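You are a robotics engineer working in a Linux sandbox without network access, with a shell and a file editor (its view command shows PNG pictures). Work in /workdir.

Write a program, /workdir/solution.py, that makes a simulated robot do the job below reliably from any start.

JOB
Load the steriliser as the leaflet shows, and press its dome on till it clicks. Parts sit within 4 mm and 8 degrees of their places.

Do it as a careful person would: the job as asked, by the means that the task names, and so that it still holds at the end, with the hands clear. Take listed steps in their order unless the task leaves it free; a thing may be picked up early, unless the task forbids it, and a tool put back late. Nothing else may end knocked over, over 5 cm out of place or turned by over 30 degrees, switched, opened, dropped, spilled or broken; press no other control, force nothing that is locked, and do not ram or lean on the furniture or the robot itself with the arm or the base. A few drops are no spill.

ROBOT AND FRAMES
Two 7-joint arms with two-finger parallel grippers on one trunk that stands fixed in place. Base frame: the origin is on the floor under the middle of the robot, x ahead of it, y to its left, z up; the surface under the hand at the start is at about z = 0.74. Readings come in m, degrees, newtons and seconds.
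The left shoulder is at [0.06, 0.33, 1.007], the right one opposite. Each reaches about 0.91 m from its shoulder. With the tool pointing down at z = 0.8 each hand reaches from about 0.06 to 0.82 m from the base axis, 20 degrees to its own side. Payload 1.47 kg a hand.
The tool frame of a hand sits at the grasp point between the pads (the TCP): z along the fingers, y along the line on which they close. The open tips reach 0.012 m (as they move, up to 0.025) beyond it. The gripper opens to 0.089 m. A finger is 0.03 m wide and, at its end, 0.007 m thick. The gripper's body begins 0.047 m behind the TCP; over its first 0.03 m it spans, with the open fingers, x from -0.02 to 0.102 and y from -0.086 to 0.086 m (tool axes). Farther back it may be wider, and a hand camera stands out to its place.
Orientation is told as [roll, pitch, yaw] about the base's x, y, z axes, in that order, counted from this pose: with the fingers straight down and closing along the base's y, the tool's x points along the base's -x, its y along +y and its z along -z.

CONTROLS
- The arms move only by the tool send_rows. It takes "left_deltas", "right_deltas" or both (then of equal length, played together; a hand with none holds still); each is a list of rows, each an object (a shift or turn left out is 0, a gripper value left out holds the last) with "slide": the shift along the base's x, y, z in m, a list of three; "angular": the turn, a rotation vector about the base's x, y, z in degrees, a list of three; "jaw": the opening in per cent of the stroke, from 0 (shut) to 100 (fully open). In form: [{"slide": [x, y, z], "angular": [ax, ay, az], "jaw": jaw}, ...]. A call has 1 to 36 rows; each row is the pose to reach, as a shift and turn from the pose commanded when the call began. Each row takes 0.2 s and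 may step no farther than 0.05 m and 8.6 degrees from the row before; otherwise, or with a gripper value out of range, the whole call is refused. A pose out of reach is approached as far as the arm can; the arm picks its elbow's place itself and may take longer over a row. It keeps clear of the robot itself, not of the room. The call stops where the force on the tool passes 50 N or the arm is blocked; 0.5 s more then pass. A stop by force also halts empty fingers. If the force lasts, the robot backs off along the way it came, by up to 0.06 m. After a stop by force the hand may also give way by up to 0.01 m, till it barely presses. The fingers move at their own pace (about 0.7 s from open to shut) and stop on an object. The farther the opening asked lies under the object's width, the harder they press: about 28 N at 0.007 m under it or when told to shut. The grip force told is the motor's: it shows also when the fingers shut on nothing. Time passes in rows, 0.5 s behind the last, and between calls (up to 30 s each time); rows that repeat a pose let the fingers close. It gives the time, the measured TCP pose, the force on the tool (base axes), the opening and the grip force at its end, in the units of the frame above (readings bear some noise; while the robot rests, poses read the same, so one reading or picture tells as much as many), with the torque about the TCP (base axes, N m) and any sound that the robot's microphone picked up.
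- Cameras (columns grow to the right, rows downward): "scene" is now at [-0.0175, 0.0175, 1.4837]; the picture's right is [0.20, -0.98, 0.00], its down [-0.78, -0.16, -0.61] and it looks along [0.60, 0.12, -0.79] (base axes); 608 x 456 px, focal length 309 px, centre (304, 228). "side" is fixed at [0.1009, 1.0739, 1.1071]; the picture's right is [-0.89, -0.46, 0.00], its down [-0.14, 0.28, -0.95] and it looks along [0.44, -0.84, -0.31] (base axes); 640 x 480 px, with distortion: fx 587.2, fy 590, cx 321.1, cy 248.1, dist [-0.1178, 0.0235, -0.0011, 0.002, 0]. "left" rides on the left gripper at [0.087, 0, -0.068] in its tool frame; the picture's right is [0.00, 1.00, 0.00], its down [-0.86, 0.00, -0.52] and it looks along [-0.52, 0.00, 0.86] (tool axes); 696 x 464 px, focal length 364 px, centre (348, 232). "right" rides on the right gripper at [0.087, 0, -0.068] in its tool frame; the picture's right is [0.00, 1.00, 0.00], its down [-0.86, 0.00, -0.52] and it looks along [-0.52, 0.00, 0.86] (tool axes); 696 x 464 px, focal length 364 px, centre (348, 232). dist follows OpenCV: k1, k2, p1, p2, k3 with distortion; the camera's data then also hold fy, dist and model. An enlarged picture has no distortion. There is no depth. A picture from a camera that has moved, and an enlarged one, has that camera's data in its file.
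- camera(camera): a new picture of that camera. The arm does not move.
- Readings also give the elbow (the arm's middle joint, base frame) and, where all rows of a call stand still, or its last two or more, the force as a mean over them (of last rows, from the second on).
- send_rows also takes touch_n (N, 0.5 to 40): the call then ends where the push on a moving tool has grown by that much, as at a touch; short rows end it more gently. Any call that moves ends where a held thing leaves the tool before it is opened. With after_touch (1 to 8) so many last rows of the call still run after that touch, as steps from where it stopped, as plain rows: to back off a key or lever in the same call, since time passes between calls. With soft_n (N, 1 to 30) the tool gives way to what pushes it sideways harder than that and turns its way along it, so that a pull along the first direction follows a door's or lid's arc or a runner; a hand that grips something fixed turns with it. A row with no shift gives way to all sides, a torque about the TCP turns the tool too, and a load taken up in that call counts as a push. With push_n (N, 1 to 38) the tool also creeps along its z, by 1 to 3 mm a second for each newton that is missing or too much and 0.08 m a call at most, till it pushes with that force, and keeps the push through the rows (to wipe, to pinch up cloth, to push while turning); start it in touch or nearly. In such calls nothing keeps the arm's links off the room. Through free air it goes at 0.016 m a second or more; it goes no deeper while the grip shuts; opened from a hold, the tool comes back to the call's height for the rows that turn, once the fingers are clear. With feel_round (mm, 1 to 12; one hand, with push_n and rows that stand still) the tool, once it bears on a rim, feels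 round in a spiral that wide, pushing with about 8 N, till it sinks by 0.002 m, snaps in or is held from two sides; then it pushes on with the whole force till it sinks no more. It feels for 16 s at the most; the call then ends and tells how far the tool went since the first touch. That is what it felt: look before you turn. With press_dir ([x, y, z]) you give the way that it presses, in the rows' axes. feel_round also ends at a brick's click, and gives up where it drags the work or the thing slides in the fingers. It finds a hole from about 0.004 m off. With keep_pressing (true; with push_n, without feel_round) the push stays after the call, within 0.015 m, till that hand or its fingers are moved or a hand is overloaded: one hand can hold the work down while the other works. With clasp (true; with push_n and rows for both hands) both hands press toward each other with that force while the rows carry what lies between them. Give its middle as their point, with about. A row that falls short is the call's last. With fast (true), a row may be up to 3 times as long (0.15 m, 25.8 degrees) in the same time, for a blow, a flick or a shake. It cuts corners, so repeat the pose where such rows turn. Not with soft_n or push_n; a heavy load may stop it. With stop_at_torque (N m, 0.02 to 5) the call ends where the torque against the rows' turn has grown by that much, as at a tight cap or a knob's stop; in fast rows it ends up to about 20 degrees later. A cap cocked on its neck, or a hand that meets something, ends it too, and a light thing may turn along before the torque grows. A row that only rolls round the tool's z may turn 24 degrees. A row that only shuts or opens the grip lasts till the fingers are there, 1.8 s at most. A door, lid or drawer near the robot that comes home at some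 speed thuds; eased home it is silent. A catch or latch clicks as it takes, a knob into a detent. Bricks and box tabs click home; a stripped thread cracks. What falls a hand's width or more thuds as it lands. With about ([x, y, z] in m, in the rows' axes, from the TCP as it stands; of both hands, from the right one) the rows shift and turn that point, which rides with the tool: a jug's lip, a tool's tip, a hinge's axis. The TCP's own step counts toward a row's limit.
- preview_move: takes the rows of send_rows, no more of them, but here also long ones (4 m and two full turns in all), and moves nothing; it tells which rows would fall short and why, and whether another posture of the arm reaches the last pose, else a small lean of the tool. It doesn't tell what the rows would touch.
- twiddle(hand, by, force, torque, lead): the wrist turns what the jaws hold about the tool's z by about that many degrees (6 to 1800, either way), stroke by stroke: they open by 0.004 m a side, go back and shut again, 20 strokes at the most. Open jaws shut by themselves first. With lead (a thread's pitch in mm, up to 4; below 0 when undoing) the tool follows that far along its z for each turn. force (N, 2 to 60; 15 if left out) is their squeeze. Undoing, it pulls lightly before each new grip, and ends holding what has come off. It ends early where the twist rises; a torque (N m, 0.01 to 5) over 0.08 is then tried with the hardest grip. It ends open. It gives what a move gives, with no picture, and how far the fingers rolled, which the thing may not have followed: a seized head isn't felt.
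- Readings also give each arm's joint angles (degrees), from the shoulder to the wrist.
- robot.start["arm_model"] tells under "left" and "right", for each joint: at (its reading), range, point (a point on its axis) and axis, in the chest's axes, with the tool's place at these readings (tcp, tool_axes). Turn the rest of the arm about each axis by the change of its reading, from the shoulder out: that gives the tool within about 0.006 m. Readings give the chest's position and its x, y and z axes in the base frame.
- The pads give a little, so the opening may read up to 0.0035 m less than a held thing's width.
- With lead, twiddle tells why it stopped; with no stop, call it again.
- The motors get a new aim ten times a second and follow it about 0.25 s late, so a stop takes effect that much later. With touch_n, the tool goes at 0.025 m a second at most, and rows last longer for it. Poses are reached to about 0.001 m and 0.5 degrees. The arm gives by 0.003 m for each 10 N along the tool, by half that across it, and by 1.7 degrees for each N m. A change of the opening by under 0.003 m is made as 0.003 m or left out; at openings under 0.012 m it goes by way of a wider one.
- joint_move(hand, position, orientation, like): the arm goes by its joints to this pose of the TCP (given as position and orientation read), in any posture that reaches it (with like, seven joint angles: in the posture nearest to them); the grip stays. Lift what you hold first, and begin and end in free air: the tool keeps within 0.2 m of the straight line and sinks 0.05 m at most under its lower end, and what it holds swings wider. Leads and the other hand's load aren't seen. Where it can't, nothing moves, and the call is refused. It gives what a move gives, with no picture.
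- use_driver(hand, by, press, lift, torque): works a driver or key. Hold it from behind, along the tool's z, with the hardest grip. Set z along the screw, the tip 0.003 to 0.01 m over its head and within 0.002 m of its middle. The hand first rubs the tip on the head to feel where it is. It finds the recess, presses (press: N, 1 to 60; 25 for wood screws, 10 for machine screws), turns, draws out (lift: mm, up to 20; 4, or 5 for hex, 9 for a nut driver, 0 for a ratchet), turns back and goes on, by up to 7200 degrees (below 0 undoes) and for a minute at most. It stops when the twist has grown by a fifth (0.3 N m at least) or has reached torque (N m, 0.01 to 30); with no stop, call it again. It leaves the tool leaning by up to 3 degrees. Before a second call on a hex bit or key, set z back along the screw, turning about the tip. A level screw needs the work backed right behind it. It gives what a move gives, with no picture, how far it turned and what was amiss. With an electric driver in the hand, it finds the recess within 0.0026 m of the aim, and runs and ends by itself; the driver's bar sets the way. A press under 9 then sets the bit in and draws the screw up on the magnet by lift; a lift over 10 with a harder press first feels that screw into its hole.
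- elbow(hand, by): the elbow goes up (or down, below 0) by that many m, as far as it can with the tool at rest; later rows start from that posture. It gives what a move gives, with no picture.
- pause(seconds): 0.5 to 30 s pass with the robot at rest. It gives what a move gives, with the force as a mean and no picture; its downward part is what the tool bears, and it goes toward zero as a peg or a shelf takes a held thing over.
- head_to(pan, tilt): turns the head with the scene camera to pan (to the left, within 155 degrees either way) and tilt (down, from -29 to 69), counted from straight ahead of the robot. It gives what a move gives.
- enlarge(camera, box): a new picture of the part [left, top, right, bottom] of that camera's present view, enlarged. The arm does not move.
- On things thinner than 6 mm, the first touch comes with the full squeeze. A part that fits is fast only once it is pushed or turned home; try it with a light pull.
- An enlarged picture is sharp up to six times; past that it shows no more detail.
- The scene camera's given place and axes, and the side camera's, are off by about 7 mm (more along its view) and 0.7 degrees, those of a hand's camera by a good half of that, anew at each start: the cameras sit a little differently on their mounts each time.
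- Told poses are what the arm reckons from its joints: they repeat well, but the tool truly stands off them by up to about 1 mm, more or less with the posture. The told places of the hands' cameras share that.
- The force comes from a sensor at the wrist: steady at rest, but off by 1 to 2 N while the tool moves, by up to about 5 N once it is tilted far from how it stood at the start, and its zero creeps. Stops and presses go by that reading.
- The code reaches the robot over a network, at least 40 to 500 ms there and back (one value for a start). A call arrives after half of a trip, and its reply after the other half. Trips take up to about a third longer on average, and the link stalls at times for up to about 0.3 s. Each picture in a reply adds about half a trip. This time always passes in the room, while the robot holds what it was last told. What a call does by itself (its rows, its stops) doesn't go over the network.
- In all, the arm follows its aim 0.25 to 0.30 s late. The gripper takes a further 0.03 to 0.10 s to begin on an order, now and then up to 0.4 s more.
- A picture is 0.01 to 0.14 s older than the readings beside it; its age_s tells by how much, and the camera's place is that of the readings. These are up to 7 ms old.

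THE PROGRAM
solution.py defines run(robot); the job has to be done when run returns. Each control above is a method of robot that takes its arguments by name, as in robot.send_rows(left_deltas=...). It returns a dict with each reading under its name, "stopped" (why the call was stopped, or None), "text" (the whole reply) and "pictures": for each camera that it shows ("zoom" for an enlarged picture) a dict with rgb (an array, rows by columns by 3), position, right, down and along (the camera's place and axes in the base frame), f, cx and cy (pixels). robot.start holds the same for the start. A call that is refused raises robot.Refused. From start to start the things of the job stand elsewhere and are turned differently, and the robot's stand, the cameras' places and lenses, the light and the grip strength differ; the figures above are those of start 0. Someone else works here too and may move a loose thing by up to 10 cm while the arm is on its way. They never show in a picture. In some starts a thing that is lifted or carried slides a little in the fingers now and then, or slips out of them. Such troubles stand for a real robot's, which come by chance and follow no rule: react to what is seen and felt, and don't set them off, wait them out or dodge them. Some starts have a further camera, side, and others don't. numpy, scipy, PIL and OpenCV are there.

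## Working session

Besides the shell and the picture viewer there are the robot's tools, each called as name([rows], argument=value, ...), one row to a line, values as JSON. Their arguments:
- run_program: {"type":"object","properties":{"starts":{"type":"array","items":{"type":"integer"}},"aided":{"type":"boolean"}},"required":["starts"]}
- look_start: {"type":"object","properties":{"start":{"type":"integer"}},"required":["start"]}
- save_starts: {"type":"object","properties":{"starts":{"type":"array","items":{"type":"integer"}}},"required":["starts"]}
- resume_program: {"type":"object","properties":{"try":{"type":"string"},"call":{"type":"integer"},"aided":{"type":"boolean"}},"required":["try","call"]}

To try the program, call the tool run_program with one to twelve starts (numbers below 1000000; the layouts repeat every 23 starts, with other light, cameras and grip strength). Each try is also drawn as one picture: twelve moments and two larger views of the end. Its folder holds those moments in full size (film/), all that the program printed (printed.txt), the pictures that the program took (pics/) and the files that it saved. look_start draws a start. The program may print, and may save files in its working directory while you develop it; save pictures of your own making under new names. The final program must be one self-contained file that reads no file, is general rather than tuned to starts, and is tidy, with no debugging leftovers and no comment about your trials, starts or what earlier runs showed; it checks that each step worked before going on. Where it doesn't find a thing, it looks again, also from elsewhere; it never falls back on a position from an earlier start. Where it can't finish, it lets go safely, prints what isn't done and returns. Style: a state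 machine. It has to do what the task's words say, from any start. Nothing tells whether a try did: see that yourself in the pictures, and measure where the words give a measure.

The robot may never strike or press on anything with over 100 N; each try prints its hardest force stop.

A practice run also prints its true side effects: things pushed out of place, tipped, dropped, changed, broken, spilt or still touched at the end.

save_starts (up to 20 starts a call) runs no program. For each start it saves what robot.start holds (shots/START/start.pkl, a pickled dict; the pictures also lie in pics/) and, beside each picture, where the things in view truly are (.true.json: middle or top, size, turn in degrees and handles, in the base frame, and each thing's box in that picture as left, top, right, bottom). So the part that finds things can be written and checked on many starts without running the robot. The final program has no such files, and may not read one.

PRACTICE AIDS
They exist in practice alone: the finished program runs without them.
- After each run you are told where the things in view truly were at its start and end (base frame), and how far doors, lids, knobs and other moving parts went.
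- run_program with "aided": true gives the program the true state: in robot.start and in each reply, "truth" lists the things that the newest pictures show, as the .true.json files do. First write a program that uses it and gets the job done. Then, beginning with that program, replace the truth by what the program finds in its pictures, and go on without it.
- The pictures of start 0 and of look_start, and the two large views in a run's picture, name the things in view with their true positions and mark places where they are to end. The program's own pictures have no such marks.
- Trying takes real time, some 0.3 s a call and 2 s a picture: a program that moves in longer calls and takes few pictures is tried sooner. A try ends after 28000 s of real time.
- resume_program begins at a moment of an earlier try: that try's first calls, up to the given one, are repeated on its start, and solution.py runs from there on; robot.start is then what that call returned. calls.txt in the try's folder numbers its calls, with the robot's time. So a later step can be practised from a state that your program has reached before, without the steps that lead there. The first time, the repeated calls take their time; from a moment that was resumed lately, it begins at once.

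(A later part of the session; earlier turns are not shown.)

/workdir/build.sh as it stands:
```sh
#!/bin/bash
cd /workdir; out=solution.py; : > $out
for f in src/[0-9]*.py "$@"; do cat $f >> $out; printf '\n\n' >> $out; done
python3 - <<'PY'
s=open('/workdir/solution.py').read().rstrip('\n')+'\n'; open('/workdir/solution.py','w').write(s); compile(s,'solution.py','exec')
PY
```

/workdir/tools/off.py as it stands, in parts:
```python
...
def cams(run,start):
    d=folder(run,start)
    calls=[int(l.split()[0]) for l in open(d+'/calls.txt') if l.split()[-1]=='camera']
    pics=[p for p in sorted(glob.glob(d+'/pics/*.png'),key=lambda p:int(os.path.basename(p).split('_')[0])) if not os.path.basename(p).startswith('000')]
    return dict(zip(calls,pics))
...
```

run_program(starts=[72,73,74,77,78,80,81,82,83,88,89,91])

```text
start 72: the program ran to its end; ended at 673 s after 410 calls; force stops 0; side effects: none; picture: runs/030_start72/film.png
truly, at the start (base frame, m): steriliser base middle [0.743, 0.059, 0.761], turned -77.0 degrees; peg rack middle [0.771, 0.343, 0.779], turned -85.0 degrees; upturned bottle middle [0.555, 0.515, 0.796], turned 83.0 degrees; bottle collar middle [0.518, 0.006, 0.75], turned -128.0 degrees; latex teat middle [0.537, -0.379, 0.759], turned 175.0 degrees; upturned bottle middle [0.461, 0.158, 0.796], turned 95.0 degrees; bottle collar middle [0.513, -0.207, 0.75], turned 12.0 degrees; latex teat middle [0.464, -0.071, 0.759], turned 53.0 degrees; upturned bottle middle [0.554, 0.293, 0.806], turned 150.0 degrees; bottle collar middle [0.524, -0.294, 0.75], turned 160.0 degrees; latex teat middle [0.548, -0.436, 0.759], turned -162.0 degrees; soother middle [0.467, 0.079, 0.763], turned -104.0 degrees; soother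 middle [0.525, 0.082, 0.776], turned -90.0 degrees; steriliser dome middle [0.723, -0.233, 0.819], turned -89.0 degrees; draining board middle [0.525, 0.25, 0.76], turned -90.0 degrees
truly, at the end (base frame, m): steriliser base middle [0.743, 0.059, 0.761], turned -77.0 degrees; peg rack middle [0.744, 0.059, 0.797], turned -115.0 degrees; upturned bottle middle [0.808, 0.028, 0.818], turned 0.0 degrees; bottle collar middle [0.769, -0.007, 0.772], turned -40.0 degrees; latex teat middle [0.681, 0.089, 0.801], turned 152.0 degrees; upturned bottle middle [0.715, -0.004, 0.818], turned 56.0 degrees; bottle collar middle [0.681, 0.089, 0.772], turned 39.0 degrees; latex teat middle [0.81, 0.083, 0.801], turned 169.0 degrees; upturned bottle middle [0.775, 0.122, 0.818], turned 174.0 degrees; bottle collar middle [0.81, 0.083, 0.772], turned -138.0 degrees; latex teat middle [0.769, -0.007, 0.801], turned 147.0 degrees; soother middle [0.679, 0.036, 0.788], turned -85.0 degrees; soother middle [0.72, 0.125, 0.788], turned -85.0 degrees; steriliser dome middle [0.743, 0.059, 0.849], turned -50.0 degrees
Done: the steriliser is loaded and its dome has clicked.

start 73: the program ran to its end; ended at 770 s after 441 calls; force stops 0; side effects: none; picture: runs/030_start73/film.png
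truly, at the start (base frame, m): steriliser base middle [0.76, 0.191, 0.761], turned 87.0 degrees; peg rack middle [0.807, 0.545, 0.779], turned 176.0 degrees; upturned bottle middle [0.515, 0.351, 0.796], turned 87.0 degrees; bottle collar middle [0.552, 0.136, 0.75], turned -9.0 degrees; latex teat middle [0.603, -0.265, 0.759], turned 113.0 degrees; upturned bottle middle [0.652, 0.64, 0.796], turned 172.0 degrees; bottle collar middle [0.538, -0.055, 0.75], turned -72.0 degrees; latex teat middle [0.65, -0.168, 0.759], turned 99.0 degrees; upturned bottle middle [0.675, 0.386, 0.764], turned -84.0 degrees; bottle collar middle [0.669, -0.002, 0.75], turned -166.0 degrees; latex teat middle [0.637, -0.07, 0.759], turned 101.0 degrees; soother middle [0.552, 0.494, 0.772], turned -81.0 degrees; soother middle [0.62, 0.481, 0.759], turned -92.0 degrees; steriliser dome middle [0.871, -0.079, 0.819], turned -82.0 degrees; draining board middle [0.575, 0.4, 0.76], turned -90.0 degrees
truly, at the end (base frame, m): steriliser base middle [0.76, 0.191, 0.761], turned 87.0 degrees; peg rack middle [0.761, 0.191, 0.797], turned 154.0 degrees; upturned bottle middle [0.732, 0.128, 0.818], turned 67.0 degrees; bottle collar middle [0.695, 0.168, 0.772], turned 37.0 degrees; latex teat middle [0.694, 0.168, 0.801], turned -138.0 degrees; upturned bottle middle [0.825, 0.161, 0.818], turned 126.0 degrees; bottle collar middle [0.784, 0.125, 0.772], turned -111.0 degrees; latex teat middle [0.785, 0.125, 0.801], turned 96.0 degrees; upturned bottle middle [0.698, 0.222, 0.818], turned 147.0 degrees; bottle collar middle [0.791, 0.255, 0.772], turned -175.0 degrees; latex teat middle [0.792, 0.253, 0.801], turned 120.0 degrees; soother middle [0.827, 0.214, 0.788], turned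 -67.0 degrees; soother middle [0.737, 0.257, 0.788], turned 123.0 degrees; steriliser dome middle [0.76, 0.191, 0.849], turned -64.0 degrees; draining board middle [0.575, 0.4, 0.76], turned -90.0 degrees
grasp interrupted: the fingers did not close on the part
Done: the steriliser is loaded and its dome has clicked.

start 74: the program ran to its end; ended at 672 s after 392 calls; force stops 0; side effects: none; picture: runs/030_start74/film.png
truly, at the start (base frame, m): steriliser base middle [0.679, 0.174, 0.761], turned -96.0 degrees; peg rack middle [0.702, 0.575, 0.779], turned -84.0 degrees; upturned bottle middle [0.498, 0.527, 0.806], turned -93.0 degrees; bottle collar middle [0.501, 0.117, 0.75], turned -84.0 degrees; latex teat middle [0.453, -0.25, 0.759], turned 83.0 degrees; upturned bottle middle [0.41, 0.554, 0.796], turned 2.0 degrees; bottle collar middle [0.45, 0.05, 0.75], turned -89.0 degrees; latex teat middle [0.461, -0.159, 0.759], turned 114.0 degrees; upturned bottle middle [0.647, 0.389, 0.796], turned 26.0 degrees; bottle collar middle [0.559, -0.148, 0.75], turned -87.0 degrees; latex teat middle [0.547, -0.025, 0.759], turned 162.0 degrees; soother middle [0.482, 0.635, 0.763], turned -7.0 degrees; soother middle [0.421, 0.221, 0.763], turned -38.0 degrees; steriliser dome middle [0.741, -0.145, 0.819], turned 109.0 degrees; draining board middle [0.491, 0.367, 0.76], turned -93.0 degrees
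truly, at the end (base frame, m): steriliser base middle [0.679, 0.174, 0.761], turned -96.0 degrees; peg rack middle [0.679, 0.174, 0.797], turned -109.0 degrees; upturned bottle middle [0.702, 0.24, 0.818], turned -128.0 degrees; bottle collar middle [0.71, 0.111, 0.772], turned -160.0 degrees; latex teat middle [0.612, 0.196, 0.801], turned 83.0 degrees; upturned bottle middle [0.657, 0.107, 0.818], turned -37.0 degrees; bottle collar middle [0.613, 0.196, 0.772], turned -106.0 degrees; latex teat middle [0.71, 0.111, 0.801], turned 142.0 degrees; upturned bottle middle [0.745, 0.151, 0.818], turned 6.0 degrees; bottle collar middle [0.742, 0.205, 0.772], turned -146.0 degrees; latex teat middle [0.743, 0.205, 0.801], turned -132.0 degrees; soother middle [0.648, 0.236, 0.788], turned -48.0 degrees; soother middle [0.616, 0.143, 0.788], turned -26.0 degrees; steriliser dome middle [0.679, 0.174, 0.849], turned 128.0 degrees; draining board middle [0.491, 0.367, 0.76], turned -93.0 degrees
Done: the steriliser is loaded and its dome has clicked.

start 77: the program ran to its end; ended at 757 s after 419 calls; force stops 0; side effects: none; picture: runs/030_start77/film.png
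truly, at the start (base frame, m): steriliser base middle [0.735, 0.213, 0.761], turned -94.0 degrees; peg rack middle [0.748, 0.512, 0.779], turned -77.0 degrees; upturned bottle middle [0.501, 0.554, 0.806], turned 160.0 degrees; bottle collar middle [0.528, 0.134, 0.75], turned -111.0 degrees; latex teat middle [0.567, -0.224, 0.759], turned -3.0 degrees; upturned bottle middle [0.481, 0.285, 0.796], turned -82.0 degrees; bottle collar middle [0.504, 0.046, 0.75], turned -167.0 degrees; latex teat middle [0.599, -0.15, 0.759], turned -147.0 degrees; upturned bottle middle [0.654, 0.348, 0.764], turned 90.0 degrees; bottle collar middle [0.559, -0.056, 0.75], turned 171.0 degrees; latex teat middle [0.574, 0.025, 0.759], turned 174.0 degrees; soother middle [0.491, 0.385, 0.763], turned 99.0 degrees; soother middle [0.494, 0.218, 0.763], turned -28.0 degrees; steriliser dome middle [0.839, -0.08, 0.819], turned 176.0 degrees; draining board middle [0.536, 0.414, 0.76], turned -88.0 degrees
truly, at the end (base frame, m): steriliser base middle [0.735, 0.213, 0.761], turned -94.0 degrees; peg rack middle [0.736, 0.212, 0.797], turned -107.0 degrees; upturned bottle middle [0.804, 0.19, 0.818], turned 165.0 degrees; bottle collar middle [0.67, 0.233, 0.772], turned -102.0 degrees; latex teat middle [0.669, 0.233, 0.801], turned 25.0 degrees; upturned bottle middle [0.757, 0.278, 0.818], turned -85.0 degrees; bottle collar middle [0.769, 0.15, 0.772], turned -144.0 degrees; latex teat middle [0.799, 0.245, 0.801], turned -158.0 degrees; upturned bottle middle [0.715, 0.144, 0.818], turned 139.0 degrees; bottle collar middle [0.798, 0.245, 0.772], turned -166.0 degrees; latex teat middle [0.769, 0.15, 0.801], turned 137.0 degrees; soother middle [0.704, 0.274, 0.788],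 turned 98.0 degrees; soother middle [0.674, 0.179, 0.788], turned 6.0 degrees; steriliser dome middle [0.735, 0.213, 0.849], turned -156.0 degrees; draining board middle [0.536, 0.414, 0.76], turned -88.0 degrees
Done: the steriliser is loaded and its dome has clicked.

start 78: the program ran to its end; ended at 646 s after 405 calls; force stops 0; side effects: none; picture: runs/030_start78/film.png
truly, at the start (base frame, m): steriliser base middle [0.634, 0.114, 0.761], turned -102.0 degrees; peg rack middle [0.655, 0.409, 0.779], turned -10.0 degrees; upturned bottle middle [0.478, 0.419, 0.796], turned -59.0 degrees; bottle collar middle [0.412, 0.041, 0.75], turned -26.0 degrees; latex teat middle [0.409, -0.188, 0.759], turned -127.0 degrees; upturned bottle middle [0.476, 0.498, 0.796], turned -170.0 degrees; bottle collar middle [0.466, -0.402, 0.75], turned 103.0 degrees; latex teat middle [0.455, -0.325, 0.759], turned -103.0 degrees; upturned bottle middle [0.503, 0.343, 0.765], turned -81.0 degrees; bottle collar middle [0.38, -0.081, 0.75], turned -117.0 degrees; latex teat middle [0.401, -0.405, 0.759], turned -151.0 degrees; soother middle [0.347, 0.153, 0.763], turned 69.0 degrees; soother middle [0.346, 0.359, 0.763], turned 143.0 degrees; steriliser dome middle [0.641, -0.195, 0.819], turned 19.0 degrees; draining board middle [0.389, 0.323, 0.76], turned -89.0 degrees
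truly, at the end (base frame, m): steriliser base middle [0.634, 0.114, 0.761], turned -102.0 degrees; peg rack middle [0.635, 0.114, 0.797], turned -30.0 degrees; upturned bottle middle [0.696, 0.079, 0.818], turned -114.0 degrees; bottle collar middle [0.702, 0.132, 0.772], turned -16.0 degrees; latex teat middle [0.702, 0.132, 0.801], turned -108.0 degrees; upturned bottle middle [0.67, 0.174, 0.818], turned 159.0 degrees; bottle collar middle [0.6, 0.053, 0.772], turned 175.0 degrees; latex teat middle [0.617, 0.181, 0.801], turned -107.0 degrees; upturned bottle middle [0.573, 0.148, 0.818], turned 62.0 degrees; bottle collar middle [0.616, 0.182, 0.772], turned -144.0 degrees; latex teat middle [0.6, 0.053, 0.801], turned -44.0 degrees; soother middle [0.653, 0.047, 0.788], turned 91.0 degrees; soother middle [0.567, 0.095, 0.788], turned 110.0 degrees; steriliser dome middle [0.634, 0.114, 0.849], turned 33.0 degrees; draining board middle [0.389, 0.323, 0.76], turned -89.0 degrees
Done: the steriliser is loaded and its dome has clicked.

start 80: the program ran to its end; ended at 1127 s after 701 calls; force stops 0; side effects: none; picture: runs/030_start80/film.png
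truly, at the start (base frame, m): steriliser base middle [0.718, 0.216, 0.761], turned -103.0 degrees; peg rack middle [0.747, 0.518, 0.779], turned -96.0 degrees; upturned bottle middle [0.596, 0.628, 0.765], turned 124.0 degrees; bottle collar middle [0.552, 0.001, 0.75], turned -33.0 degrees; latex teat middle [0.499, -0.339, 0.759], turned 44.0 degrees; upturned bottle middle [0.584, 0.417, 0.796], turned -63.0 degrees; bottle collar middle [0.562, -0.083, 0.75], turned -76.0 degrees; latex teat middle [0.644, -0.284, 0.759], turned -31.0 degrees; upturned bottle middle [0.458, 0.332, 0.796], turned 75.0 degrees; bottle collar middle [0.557, -0.237, 0.75], turned 50.0 degrees; latex teat middle [0.478, 0.026, 0.759], turned -56.0 degrees; soother middle [0.531, 0.308, 0.772], turned -11.0 degrees; soother middle [0.451, 0.23, 0.763], turned 90.0 degrees; steriliser dome middle [0.738, -0.072, 0.819], turned 90.0 degrees; draining board middle [0.525, 0.35, 0.76], turned -90.0 degrees
truly, at the end (base frame, m): steriliser base middle [0.718, 0.216, 0.761], turned -103.0 degrees; peg rack middle [0.718, 0.214, 0.797], turned -131.0 degrees; upturned bottle middle [0.672, 0.16, 0.818], turned -130.0 degrees; bottle collar middle [0.723, 0.145, 0.772], turned -24.0 degrees; latex teat middle [0.723, 0.144, 0.801], turned -28.0 degrees; upturned bottle middle [0.772, 0.168, 0.818], turned -107.0 degrees; bottle collar middle [0.787, 0.219, 0.772], turned -6.0 degrees; latex teat middle [0.665, 0.26, 0.801], turned 42.0 degrees; upturned bottle middle [0.765, 0.267, 0.818], turned 68.0 degrees; bottle collar middle [0.665, 0.26, 0.772], turned 127.0 degrees; latex teat middle [0.788, 0.219, 0.801], turned -48.0 degrees; soother middle [0.571, -0.212, 0.754], turned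 -98.0 degrees; soother middle [0.579, 0.118, 0.754], turned -6.0 degrees; steriliser dome middle [0.738, -0.072, 0.819], turned 90.0 degrees; draining board middle [0.525, 0.35, 0.76], turned -90.0 degrees
Not done: collar not in place, soother not in place, dome not in place, dome not clicked home

start 81: the program ran to its end; ended at 734 s after 420 calls; force stops 0; side effects: none; picture: runs/030_start81/film.png
truly, at the start (base frame, m): steriliser base middle [0.671, 0.166, 0.761], turned -164.0 degrees; peg rack middle [0.741, 0.501, 0.779], turned -173.0 degrees; upturned bottle middle [0.522, 0.639, 0.796], turned -51.0 degrees; bottle collar middle [0.464, 0.073, 0.75], turned 139.0 degrees; latex teat middle [0.42, -0.153, 0.759], turned 90.0 degrees; upturned bottle middle [0.426, 0.606, 0.796], turned 20.0 degrees; bottle collar middle [0.477, -0.281, 0.75], turned 137.0 degrees; latex teat middle [0.475, -0.006, 0.759], turned 174.0 degrees; upturned bottle middle [0.475, 0.346, 0.806], turned -40.0 degrees; bottle collar middle [0.475, -0.163, 0.75], turned 93.0 degrees; latex teat middle [0.492, -0.076, 0.759], turned -3.0 degrees; soother middle [0.548, 0.272, 0.76], turned 68.0 degrees; soother middle [0.404, 0.15, 0.763], turned 105.0 degrees; steriliser dome middle [0.693, -0.146, 0.819], turned -79.0 degrees; draining board middle [0.475, 0.35, 0.76], turned -90.0 degrees
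truly, at the end (base frame, m): steriliser base middle [0.671, 0.166, 0.761], turned -164.0 degrees; peg rack middle [0.671, 0.167, 0.797], turned 172.0 degrees; upturned bottle middle [0.741, 0.156, 0.818], turned -105.0 degrees; bottle collar middle [0.681, 0.236, 0.772], turned 164.0 degrees; latex teat middle [0.615, 0.124, 0.801], turned 116.0 degrees; upturned bottle middle [0.602, 0.177, 0.818], turned -36.0 degrees; bottle collar middle [0.615, 0.125, 0.772], turned -80.0 degrees; latex teat middle [0.712, 0.11, 0.801], turned -176.0 degrees; upturned bottle middle [0.662, 0.097, 0.818], turned -66.0 degrees; bottle collar middle [0.713, 0.111, 0.772], turned 85.0 degrees; latex teat middle [0.681, 0.235, 0.801], turned 100.0 degrees; soother middle [0.63, 0.223, 0.788], turned 38.0 degrees; soother middle [0.727, 0.209, 0.788], turned 127.0 degrees; steriliser dome middle [0.671, 0.166, 0.849], turned -67.0 degrees; draining board middle [0.475, 0.35, 0.76], turned -90.0 degrees
Done: the steriliser is loaded and its dome has clicked.

start 82: the program ran to its end; ended at 793 s after 482 calls; force stops 0; side effects: none; picture: runs/030_start82/film.png
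truly, at the start (base frame, m): steriliser base middle [0.699, 0.109, 0.761], turned -97.0 degrees; peg rack middle [0.739, 0.536, 0.779], turned 147.0 degrees; upturned bottle middle [0.478, 0.551, 0.796], turned 18.0 degrees; bottle collar middle [0.51, -0.002, 0.75], turned -79.0 degrees; latex teat middle [0.492, -0.172, 0.759], turned -51.0 degrees; upturned bottle middle [0.475, 0.295, 0.806], turned -174.0 degrees; bottle collar middle [0.445, -0.073, 0.75], turned -160.0 degrees; latex teat middle [0.481, -0.306, 0.759], turned -149.0 degrees; upturned bottle middle [0.582, 0.333, 0.796], turned -119.0 degrees; bottle collar middle [0.603, -0.353, 0.75], turned -82.0 degrees; latex teat middle [0.405, -0.217, 0.759], turned -178.0 degrees; soother middle [0.4, 0.362, 0.763], turned 175.0 degrees; soother middle [0.478, 0.083, 0.754], turned 29.0 degrees; steriliser dome middle [0.676, -0.15, 0.819], turned -89.0 degrees; draining board middle [0.475, 0.3, 0.76], turned -90.0 degrees
truly, at the end (base frame, m): steriliser base middle [0.699, 0.109, 0.761], turned -97.0 degrees; peg rack middle [0.699, 0.11, 0.797], turned 109.0 degrees; upturned bottle middle [0.676, 0.175, 0.818], turned -28.0 degrees; bottle collar middle [0.635, 0.14, 0.772], turned 57.0 degrees; latex teat middle [0.668, 0.047, 0.801], turned 60.0 degrees; upturned bottle middle [0.633, 0.086, 0.818], turned 164.0 degrees; bottle collar middle [0.764, 0.132, 0.772], turned -127.0 degrees; latex teat middle [0.636, 0.141, 0.801], turned -149.0 degrees; upturned bottle middle [0.722, 0.043, 0.818], turned -174.0 degrees; bottle collar middle [0.668, 0.047, 0.772], turned -98.0 degrees; latex teat middle [0.765, 0.132, 0.801], turned -144.0 degrees; soother middle [0.729, 0.172, 0.788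], turned 138.0 degrees; soother middle [0.762, 0.079, 0.788], turned 102.0 degrees; steriliser dome middle [0.699, 0.109, 0.849], turned -78.0 degrees; draining board middle [0.475, 0.3, 0.76], turned -90.0 degrees
carry interrupted: stopped (left hand): the held thing left the tool; the commanded pose is now the measured one
grasp interrupted: stopped in row 4 (left hand): the held thing left the tool; the commanded pose is now the measured one
Done: the steriliser is loaded and its dome has clicked.

start 83: the program ran to its end; ended at 769 s after 441 calls; force stops 0; side effects: none; picture: runs/030_start83/film.png
truly, at the start (base frame, m): steriliser base middle [0.669, 0.086, 0.761], turned 86.0 degrees; peg rack middle [0.681, 0.374, 0.779], turned -80.0 degrees; upturned bottle middle [0.444, 0.544, 0.796], turned -134.0 degrees; bottle collar middle [0.483, 0.012, 0.75], turned 81.0 degrees; latex teat middle [0.43, -0.186, 0.759], turned 170.0 degrees; upturned bottle middle [0.367, 0.391, 0.796], turned -166.0 degrees; bottle collar middle [0.384, -0.015, 0.75], turned -73.0 degrees; latex teat middle [0.519, -0.329, 0.759], turned 123.0 degrees; upturned bottle middle [0.427, 0.238, 0.806], turned -176.0 degrees; bottle collar middle [0.396, -0.102, 0.75], turned -106.0 degrees; latex teat middle [0.443, -0.288, 0.759], turned 41.0 degrees; soother middle [0.357, 0.11, 0.763], turned 175.0 degrees; soother middle [0.479, 0.134, 0.772], turned 133.0 degrees; steriliser dome middle [0.632, -0.173, 0.819], turned -90.0 degrees; draining board middle [0.449, 0.275, 0.76], turned -88.0 degrees
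truly, at the end (base frame, m): steriliser base middle [0.669, 0.086, 0.761], turned 86.0 degrees; peg rack middle [0.669, 0.086, 0.797], turned -95.0 degrees; upturned bottle middle [0.676, 0.156, 0.818], turned -177.0 degrees; bottle collar middle [0.714, 0.033, 0.772], turned 137.0 degrees; latex teat middle [0.723, 0.132, 0.801], turned -40.0 degrees; upturned bottle middle [0.663, 0.017, 0.818], turned 99.0 degrees; bottle collar middle [0.599, 0.093, 0.772], turned -40.0 degrees; latex teat middle [0.599, 0.094, 0.801], turned -148.0 degrees; upturned bottle middle [0.739, 0.079, 0.818], turned 139.0 degrees; bottle collar middle [0.723, 0.132, 0.772], turned -4.0 degrees; latex teat middle [0.714, 0.033, 0.801], turned 75.0 degrees; soother middle [0.615, 0.041, 0.788], turned 175.0 degrees; soother middle [0.625, 0.14, 0.788], turned 150.0 degrees; steriliser dome middle [0.669, 0.086, 0.849], turned -60.0 degrees; draining board middle [0.449, 0.275, 0.76], turned -88.0 degrees
grasp interrupted: the fingers did not close on the part
grasp interrupted: the fingers did not close on the part
Done: the steriliser is loaded and its dome has clicked.

start 88: the program ran to its end; ended at 855 s after 476 calls; force stops 0; side effects: none; picture: runs/030_start88/film.png
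truly, at the start (base frame, m): steriliser base middle [0.607, 0.04, 0.761], turned -93.0 degrees; peg rack middle [0.595, 0.292, 0.779], turned 93.0 degrees; upturned bottle middle [0.522, 0.471, 0.796], turned -39.0 degrees; bottle collar middle [0.376, -0.026, 0.75], turned 82.0 degrees; latex teat middle [0.456, -0.251, 0.759], turned 126.0 degrees; upturned bottle middle [0.359, 0.172, 0.796], turned -94.0 degrees; bottle collar middle [0.432, -0.095, 0.75], turned -130.0 degrees; latex teat middle [0.382, -0.229, 0.759], turned -45.0 degrees; upturned bottle middle [0.425, 0.246, 0.806], turned -40.0 degrees; bottle collar middle [0.627, -0.389, 0.75], turned 122.0 degrees; latex teat middle [0.392, -0.165, 0.759], turned 57.0 degrees; soother middle [0.356, 0.4, 0.763], turned -158.0 degrees; soother middle [0.396, 0.044, 0.763], turned 47.0 degrees; steriliser dome middle [0.611, -0.212, 0.819], turned -90.0 degrees; draining board middle [0.425, 0.25, 0.76], turned -90.0 degrees
truly, at the end (base frame, m): steriliser base middle [0.607, 0.04, 0.761], turned -93.0 degrees; peg rack middle [0.608, 0.04, 0.797], turned 58.0 degrees; upturned bottle middle [0.549, 0.077, 0.818], turned -81.0 degrees; bottle collar middle [0.592, 0.109, 0.772], turned 60.0 degrees; latex teat middle [0.539, 0.025, 0.801], turned 74.0 degrees; upturned bottle middle [0.571, -0.018, 0.818], turned -111.0 degrees; bottle collar middle [0.666, 0.002, 0.772], turned -110.0 degrees; latex teat middle [0.592, 0.108, 0.801], turned 70.0 degrees; upturned bottle middle [0.646, 0.099, 0.818], turned -51.0 degrees; bottle collar middle [0.539, 0.025, 0.772], turned -179.0 degrees; latex teat middle [0.667, 0.003, 0.801], turned 83.0 degrees; soother middle [0.676, 0.055, 0.788], turned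 166.0 degrees; soother middle [0.623, -0.028, 0.788], turned 15.0 degrees; steriliser dome middle [0.607, 0.04, 0.849], turned -56.0 degrees; draining board middle [0.425, 0.25, 0.76], turned -90.0 degrees
carry interrupted: the part has left the fingers
carry interrupted: the part has left the fingers
Done: the steriliser is loaded and its dome has clicked.

start 89: the program ran to its end; ended at 754 s after 438 calls; force stops 0; side effects: none; picture: runs/030_start89/film.png
truly, at the start (base frame, m): steriliser base middle [0.607, 0.201, 0.761], turned -90.0 degrees; peg rack middle [0.662, 0.551, 0.779], turned -173.0 degrees; upturned bottle middle [0.417, 0.674, 0.796], turned 165.0 degrees; bottle collar middle [0.441, 0.131, 0.75], turned 39.0 degrees; latex teat middle [0.452, -0.086, 0.759], turned -78.0 degrees; upturned bottle middle [0.679, 0.367, 0.796], turned 165.0 degrees; bottle collar middle [0.407, 0.048, 0.75], turned -67.0 degrees; latex teat middle [0.559, -0.258, 0.759], turned -157.0 degrees; upturned bottle middle [0.514, 0.642, 0.765], turned 119.0 degrees; bottle collar middle [0.377, -0.068, 0.75], turned -163.0 degrees; latex teat middle [0.42, -0.174, 0.759], turned 166.0 degrees; soother middle [0.382, 0.34, 0.759], turned -148.0 degrees; soother middle [0.381, 0.246, 0.759], turned 84.0 degrees; steriliser dome middle [0.631, -0.066, 0.819], turned -179.0 degrees; draining board middle [0.425, 0.4, 0.76], turned -90.0 degrees
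truly, at the end (base frame, m): steriliser base middle [0.607, 0.201, 0.761], turned -90.0 degrees; peg rack middle [0.608, 0.2, 0.797], turned 163.0 degrees; upturned bottle middle [0.676, 0.179, 0.818], turned 108.0 degrees; bottle collar middle [0.628, 0.268, 0.772], turned 4.0 degrees; latex teat middle [0.628, 0.266, 0.801], turned -60.0 degrees; upturned bottle middle [0.588, 0.132, 0.818], turned 141.0 degrees; bottle collar middle [0.546, 0.167, 0.772], turned -5.0 degrees; latex teat middle [0.546, 0.167, 0.801], turned 144.0 degrees; upturned bottle middle [0.541, 0.221, 0.818], turned -60.0 degrees; bottle collar middle [0.641, 0.137, 0.772], turned -133.0 degrees; latex teat middle [0.641, 0.138, 0.801], turned -157.0 degrees; soother middle [0.575, 0.261, 0.788], turned -159.0 degrees; soother middle [0.669, 0.234, 0.788], turned 79.0 degrees; steriliser dome middle [0.607, 0.201, 0.849], turned -152.0 degrees; draining board middle [0.425, 0.4, 0.76], turned -90.0 degrees
Done: the steriliser is loaded and its dome has clicked.

start 91: the program ran to its end; ended at 708 s after 431 calls; force stops 0; side effects: none; picture: runs/030_start91/film.png
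truly, at the start (base frame, m): steriliser base middle [0.713, 0.023, 0.761], turned 176.0 degrees; peg rack middle [0.721, 0.298, 0.779], turned -172.0 degrees; upturned bottle middle [0.381, 0.283, 0.796], turned 61.0 degrees; bottle collar middle [0.497, -0.13, 0.75], turned -131.0 degrees; latex teat middle [0.553, -0.54, 0.759], turned 50.0 degrees; upturned bottle middle [0.543, 0.442, 0.796], turned -63.0 degrees; bottle collar middle [0.419, -0.115, 0.75], turned 41.0 degrees; latex teat middle [0.414, -0.188, 0.759], turned 46.0 degrees; upturned bottle middle [0.407, 0.199, 0.796], turned -177.0 degrees; bottle collar middle [0.474, -0.309, 0.75], turned 154.0 degrees; latex teat middle [0.482, -0.422, 0.759], turned -100.0 degrees; soother middle [0.419, 0.081, 0.763], turned 96.0 degrees; soother middle [0.466, -0.006, 0.759], turned 20.0 degrees; steriliser dome middle [0.693, -0.338, 0.819], turned 144.0 degrees; draining board middle [0.475, 0.2, 0.76], turned -90.0 degrees
truly, at the end (base frame, m): steriliser base middle [0.713, 0.023, 0.761], turned 176.0 degrees; peg rack middle [0.714, 0.022, 0.797], turned 171.0 degrees; upturned bottle middle [0.784, 0.011, 0.818], turned 3.0 degrees; bottle collar middle [0.725, 0.092, 0.772], turned -140.0 degrees; latex teat middle [0.726, 0.091, 0.801], turned 49.0 degrees; upturned bottle middle [0.647, 0.033, 0.818], turned -100.0 degrees; bottle collar middle [0.658, -0.019, 0.772], turned 9.0 degrees; latex teat middle [0.756, -0.034, 0.801], turned 123.0 degrees; upturned bottle middle [0.704, -0.046, 0.818], turned 165.0 degrees; bottle collar middle [0.756, -0.034, 0.772], turned 175.0 degrees; latex teat middle [0.657, -0.019, 0.801], turned 24.0 degrees; soother middle [0.772, 0.063, 0.788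], turned 72.0 degrees; soother middle [0.674, 0.079, 0.788], turned -47.0 degrees; steriliser dome middle [0.713, 0.023, 0.849], turned 172.0 degrees
Done: the steriliser is loaded and its dome has clicked.
```

```bash
cd /workdir; awk '{c=substr($4,1,1); if($4=="camera") printf " [%s]",$1; else printf "%s",c}' runs/030_start80/calls.txt | cut -c430-; echo; python3 - <<'PY'
import sys; sys.path.insert(0,'tools')
from off import *
c=cams(30,80)
ks=[k for k in c if k>330][:30]
ims=[]
for k in ks:
    im=cv2.imread(c[k]); im=cv2.resize(im,None,fx=.42,fy=.42,interpolation=cv2.INTER_AREA); cv2.putText(im,str(k),(3,14),0,.5,(0,255,255),1); ims.append(im)
M=np.vstack([np.hstack(ims[i:i+5]) for i in range(0,30,5)])
cv2.imwrite('tmp/a.png',M)
PY
```

```text
j [209]jjjs [214]j [216]ssssssssps [227]sjjs [232]ssssssss [241]j [243]j [245]j [247]jjs [251]sssss [257]sjjs [262]sssssss [270]js [273]sssssss [281]sjs [285]ssssssss [294]j [296]j [298]j [300]js [303]ssssss [310]j [312]ssssssss [321]j [323]j [325]j [327]js [330]sjjs [335]j [337]j [339]js [342]ssss [347]j [349]ssssss [356]j [358]j [360]j [362]js [365]sssssss [373]sjs [377]ssssss [384]j [386]j [388]j [390]js [393]ssss [398]sjs [402]sssssss [410]j [412]j [414]j [416]js [419]ssssspppppps [432]j [434]sssssss [442]j [444]j [446]j [448]js [451]js [454]j [456]sss [460]sjs [464]ssssssss [473]jjs [477]sssss [483]sjjs [488]sssss [494]js [497]j [499]sssssss [507]sjs [511]sssss [517]js [520]ssss [525]sjjs [530]ssssss [537]sjjs [542]j [544]j [546]sj [549]j [551]j [553]j [555]j [557]jj [560]j [562]j [564]j [566]jjj [570]j [572]j [574]jjj [578]j [580]j [582]js [585]sssssss [593]sjs [597]ssssss [604]sj [607]j [609]j [611]sj [614]j [616]j [618]j [620]j [622]j [624]j [626]j [628]j [630]jjj [634]j [636]j [638]jjj [642]j [644]j [646]j [648]j [650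]jj [653]j [655]j [657]j [659]jj [662]j [664]j [666]jjs [670]sssssssss [680]sjs [684]sssssss [692]sj [695]j [697]j [699]jj
```

View /workdir/tmp/a.png

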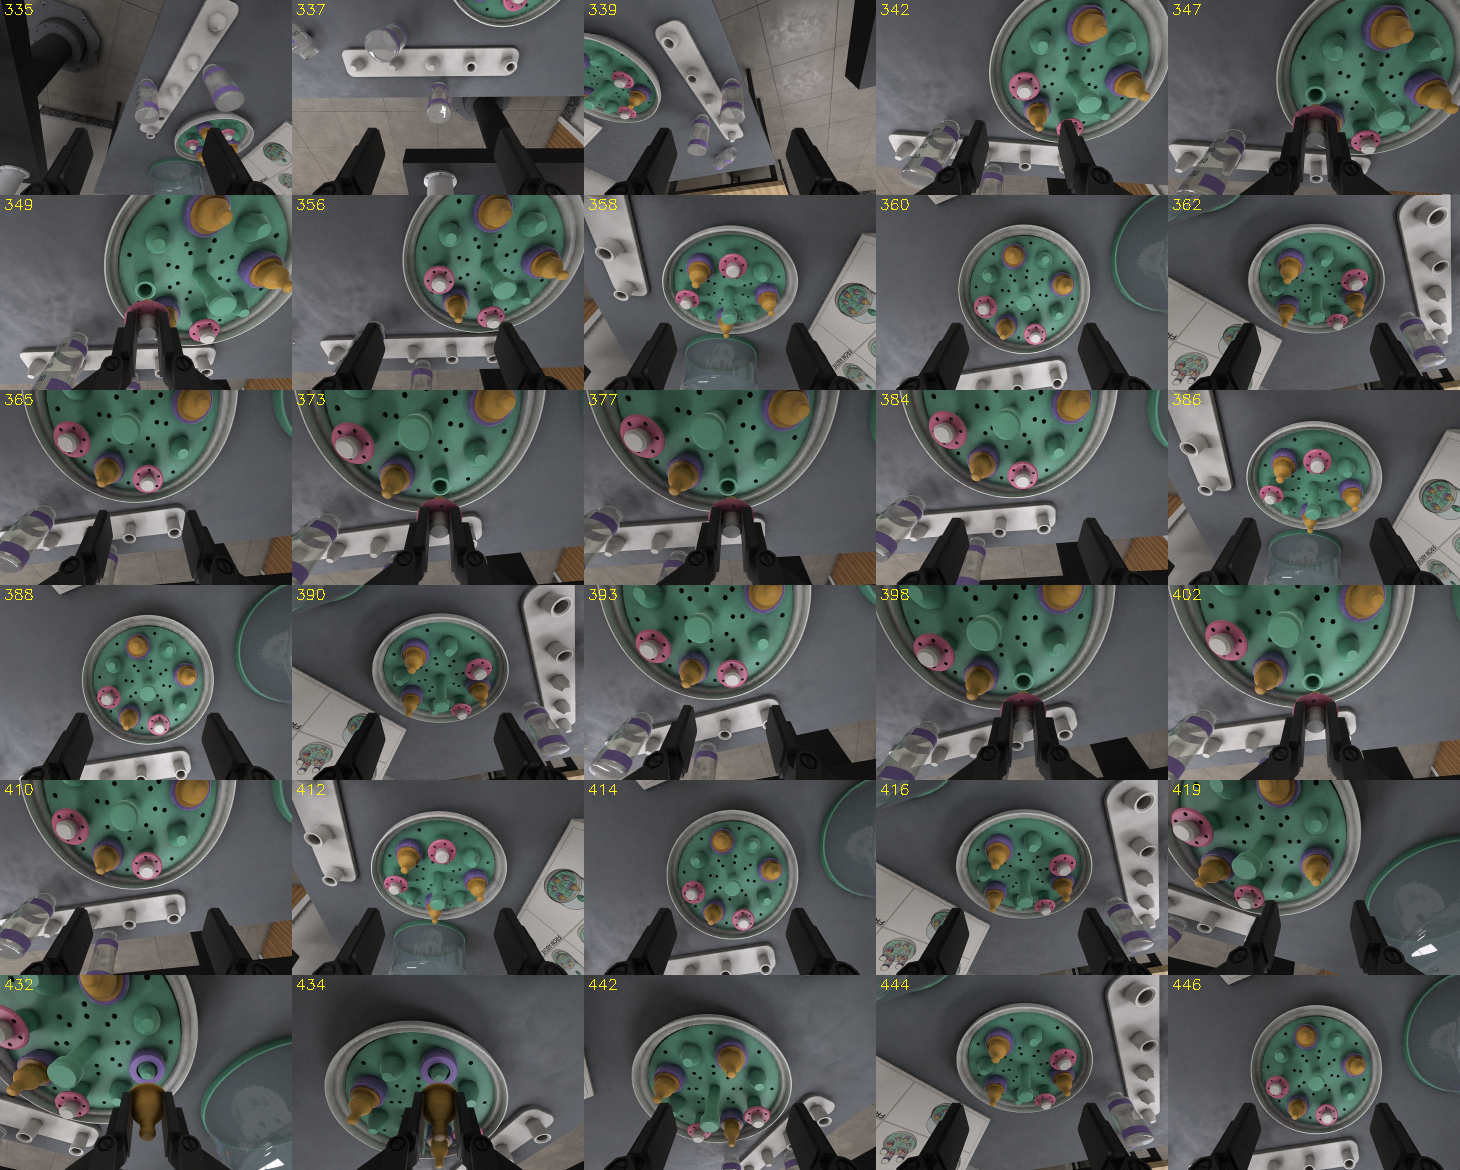

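```bash
cd /workdir && ./build.sh tmp/dev.py
```

```text
(no output)
```

run_program(starts=[80,83,88,103], aided=true)

```text
start 80: the program ran to its end; ended at 838 s after 498 calls; force stops 0; side effects: none; picture: runs/031_start80/film.png
truly, at the start (base frame, m): steriliser base middle [0.718, 0.216, 0.761], turned -103.0 degrees; peg rack middle [0.747, 0.518, 0.779], turned -96.0 degrees; upturned bottle middle [0.596, 0.628, 0.765], turned 124.0 degrees; bottle collar middle [0.552, 0.001, 0.75], turned -33.0 degrees; latex teat middle [0.499, -0.339, 0.759], turned 44.0 degrees; upturned bottle middle [0.584, 0.417, 0.796], turned -63.0 degrees; bottle collar middle [0.562, -0.083, 0.75], turned -76.0 degrees; latex teat middle [0.644, -0.284, 0.759], turned -31.0 degrees; upturned bottle middle [0.458, 0.332, 0.796], turned 75.0 degrees; bottle collar middle [0.557, -0.237, 0.75], turned 50.0 degrees; latex teat middle [0.478, 0.026, 0.759], turned -56.0 degrees; soother middle [0.531, 0.308, 0.772], turned -11.0 degrees; soother middle [0.451, 0.23, 0.763], turned 90.0 degrees; steriliser dome middle [0.738, -0.072, 0.819], turned 90.0 degrees; draining board middle [0.525, 0.35, 0.76], turned -90.0 degrees
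truly, at the end (base frame, m): steriliser base middle [0.718, 0.216, 0.761], turned -103.0 degrees; peg rack middle [0.717, 0.216, 0.797], turned -109.0 degrees; upturned bottle middle [0.693, 0.149, 0.818], turned -143.0 degrees; bottle collar middle [0.748, 0.153, 0.772], turned -20.0 degrees; latex teat middle [0.748, 0.153, 0.801], turned 53.0 degrees; upturned bottle middle [0.784, 0.192, 0.818], turned -110.0 degrees; bottle collar middle [0.781, 0.247, 0.772], turned -34.0 degrees; latex teat middle [0.651, 0.24, 0.801], turned -52.0 degrees; upturned bottle middle [0.74, 0.281, 0.818], turned 70.0 degrees; bottle collar middle [0.65, 0.238, 0.772], turned 147.0 degrees; latex teat middle [0.781, 0.247, 0.801], turned -20.0 degrees; soother middle [0.655, 0.185, 0.788], turned 40.0 degrees; soother middle [0.686, 0.278, 0.788], turned 90.0 degrees; steriliser dome middle [0.718, 0.216, 0.849], turned 109.0 degrees; draining board middle [0.525, 0.35, 0.76], turned -90.0 degrees

start 83: the program ran to its end; ended at 761 s after 442 calls; force stops 0; side effects: none; picture: runs/031_start83/film.png
truly, at the start (base frame, m): steriliser base middle [0.669, 0.086, 0.761], turned 86.0 degrees; peg rack middle [0.681, 0.374, 0.779], turned -80.0 degrees; upturned bottle middle [0.444, 0.544, 0.796], turned -134.0 degrees; bottle collar middle [0.483, 0.012, 0.75], turned 81.0 degrees; latex teat middle [0.43, -0.186, 0.759], turned 170.0 degrees; upturned bottle middle [0.367, 0.391, 0.796], turned -166.0 degrees; bottle collar middle [0.384, -0.015, 0.75], turned -73.0 degrees; latex teat middle [0.519, -0.329, 0.759], turned 123.0 degrees; upturned bottle middle [0.427, 0.238, 0.806], turned -176.0 degrees; bottle collar middle [0.396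, -0.102, 0.75], turned -106.0 degrees; latex teat middle [0.443, -0.288, 0.759], turned 41.0 degrees; soother middle [0.357, 0.11, 0.763], turned 175.0 degrees; soother middle [0.479, 0.134, 0.772], turned 133.0 degrees; steriliser dome middle [0.632, -0.173, 0.819], turned -90.0 degrees; draining board middle [0.449, 0.275, 0.76], turned -88.0 degrees
truly, at the end (base frame, m): steriliser base middle [0.669, 0.086, 0.761], turned 86.0 degrees; peg rack middle [0.669, 0.087, 0.797], turned -108.0 degrees; upturned bottle middle [0.692, 0.154, 0.818], turned -177.0 degrees; bottle collar middle [0.701, 0.025, 0.772], turned 62.0 degrees; latex teat middle [0.731, 0.119, 0.801], turned -145.0 degrees; upturned bottle middle [0.649, 0.021, 0.818], turned 111.0 degrees; bottle collar middle [0.602, 0.109, 0.772], turned -49.0 degrees; latex teat middle [0.602, 0.109, 0.801], turned -111.0 degrees; upturned bottle middle [0.737, 0.065, 0.818], turned 154.0 degrees; bottle collar middle [0.732, 0.119, 0.772], turned 23.0 degrees; latex teat middle [0.702, 0.025, 0.801], turned 76.0 degrees; soother middle [0.607, 0.055, 0.788], turned -171.0 degrees; soother middle [0.638, 0.15, 0.788], turned 144.0 degrees; steriliser dome middle [0.669, 0.086, 0.849], turned -67.0 degrees; draining board middle [0.449, 0.275, 0.76], turned -88.0 degrees

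start 88: the program ran to its end; ended at 761 s after 420 calls; force stops 0; side effects: none; picture: runs/031_start88/film.png
truly, at the start (base frame, m): steriliser base middle [0.607, 0.04, 0.761], turned -93.0 degrees; peg rack middle [0.595, 0.292, 0.779], turned 93.0 degrees; upturned bottle middle [0.522, 0.471, 0.796], turned -39.0 degrees; bottle collar middle [0.376, -0.026, 0.75], turned 82.0 degrees; latex teat middle [0.456, -0.251, 0.759], turned 126.0 degrees; upturned bottle middle [0.359, 0.172, 0.796], turned -94.0 degrees; bottle collar middle [0.432, -0.095, 0.75], turned -130.0 degrees; latex teat middle [0.382, -0.229, 0.759], turned -45.0 degrees; upturned bottle middle [0.425, 0.246, 0.806], turned -40.0 degrees; bottle collar middle [0.627, -0.389, 0.75], turned 122.0 degrees; latex teat middle [0.392, -0.165, 0.759], turned 57.0 degrees; soother middle [0.356, 0.4, 0.763], turned -158.0 degrees; soother middle [0.396, 0.044, 0.763], turned 47.0 degrees; steriliser dome middle [0.611, -0.212, 0.819], turned -90.0 degrees; draining board middle [0.425, 0.25, 0.76], turned -90.0 degrees
truly, at the end (base frame, m): steriliser base middle [0.608, 0.038, 0.761], turned -94.0 degrees; peg rack middle [0.609, 0.039, 0.797], turned 72.0 degrees; upturned bottle middle [0.543, 0.06, 0.818], turned -83.0 degrees; bottle collar middle [0.577, 0.101, 0.772], turned 58.0 degrees; latex teat middle [0.547, 0.008, 0.801], turned 97.0 degrees; upturned bottle middle [0.587, -0.027, 0.818], turned -113.0 degrees; bottle collar middle [0.675, 0.017, 0.772], turned -135.0 degrees; latex teat middle [0.577, 0.101, 0.801], turned -3.0 degrees; upturned bottle middle [0.631, 0.105, 0.818], turned -40.0 degrees; bottle collar middle [0.546,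 0.008, 0.772], turned -172.0 degrees; latex teat middle [0.675, 0.017, 0.801], turned 91.0 degrees; soother middle [0.64, -0.024, 0.788], turned 160.0 degrees; soother middle [0.671, 0.071, 0.788], turned 66.0 degrees; steriliser dome middle [0.608, 0.038, 0.849], turned -74.0 degrees; draining board middle [0.425, 0.25, 0.76], turned -90.0 degrees

start 103: the program ran to its end; ended at 941 s after 504 calls; force stops 0; side effects: none; picture: runs/031_start103/film.png
truly, at the start (base frame, m): steriliser base middle [0.718, 0.216, 0.761], turned -103.0 degrees; peg rack middle [0.747, 0.517, 0.779], turned -96.0 degrees; upturned bottle middle [0.596, 0.628, 0.765], turned 124.0 degrees; bottle collar middle [0.552, 0.001, 0.75], turned -33.0 degrees; latex teat middle [0.499, -0.34, 0.759], turned 44.0 degrees; upturned bottle middle [0.584, 0.417, 0.796], turned -63.0 degrees; bottle collar middle [0.562, -0.083, 0.75], turned -76.0 degrees; latex teat middle [0.644, -0.284, 0.759], turned -31.0 degrees; upturned bottle middle [0.459, 0.332, 0.796], turned 75.0 degrees; bottle collar middle [0.557, -0.237, 0.75], turned 50.0 degrees; latex teat middle [0.478, 0.026, 0.759], turned -56.0 degrees; soother middle [0.531, 0.308, 0.772], turned -11.0 degrees; soother middle [0.451, 0.23, 0.763], turned 90.0 degrees; steriliser dome middle [0.737, -0.073, 0.819], turned 90.0 degrees; draining board middle [0.525, 0.35, 0.76], turned -90.0 degrees
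truly, at the end (base frame, m): steriliser base middle [0.718, 0.216, 0.761], turned -103.0 degrees; peg rack middle [0.719, 0.216, 0.797], turned -126.0 degrees; upturned bottle middle [0.677, 0.158, 0.818], turned -134.0 degrees; bottle collar middle [0.73, 0.146, 0.772], turned -55.0 degrees; latex teat middle [0.73, 0.146, 0.801], turned 64.0 degrees; upturned bottle middle [0.776, 0.174, 0.818], turned -110.0 degrees; bottle collar middle [0.788, 0.226, 0.772], turned -39.0 degrees; latex teat middle [0.662, 0.257, 0.801], turned 74.0 degrees; upturned bottle middle [0.761, 0.272, 0.818], turned 64.0 degrees; bottle collar middle [0.662, 0.257, 0.772], turned 111.0 degrees; latex teat middle [0.788, 0.226, 0.801], turned 11.0 degrees; soother middle [0.708, 0.285, 0.788], turned -9.0 degrees; soother middle [0.65, 0.206, 0.788], turned -119.0 degrees; steriliser dome middle [0.718, 0.216, 0.849], turned 136.0 degrees; draining board middle [0.525, 0.35, 0.76], turned -90.0 degrees
```

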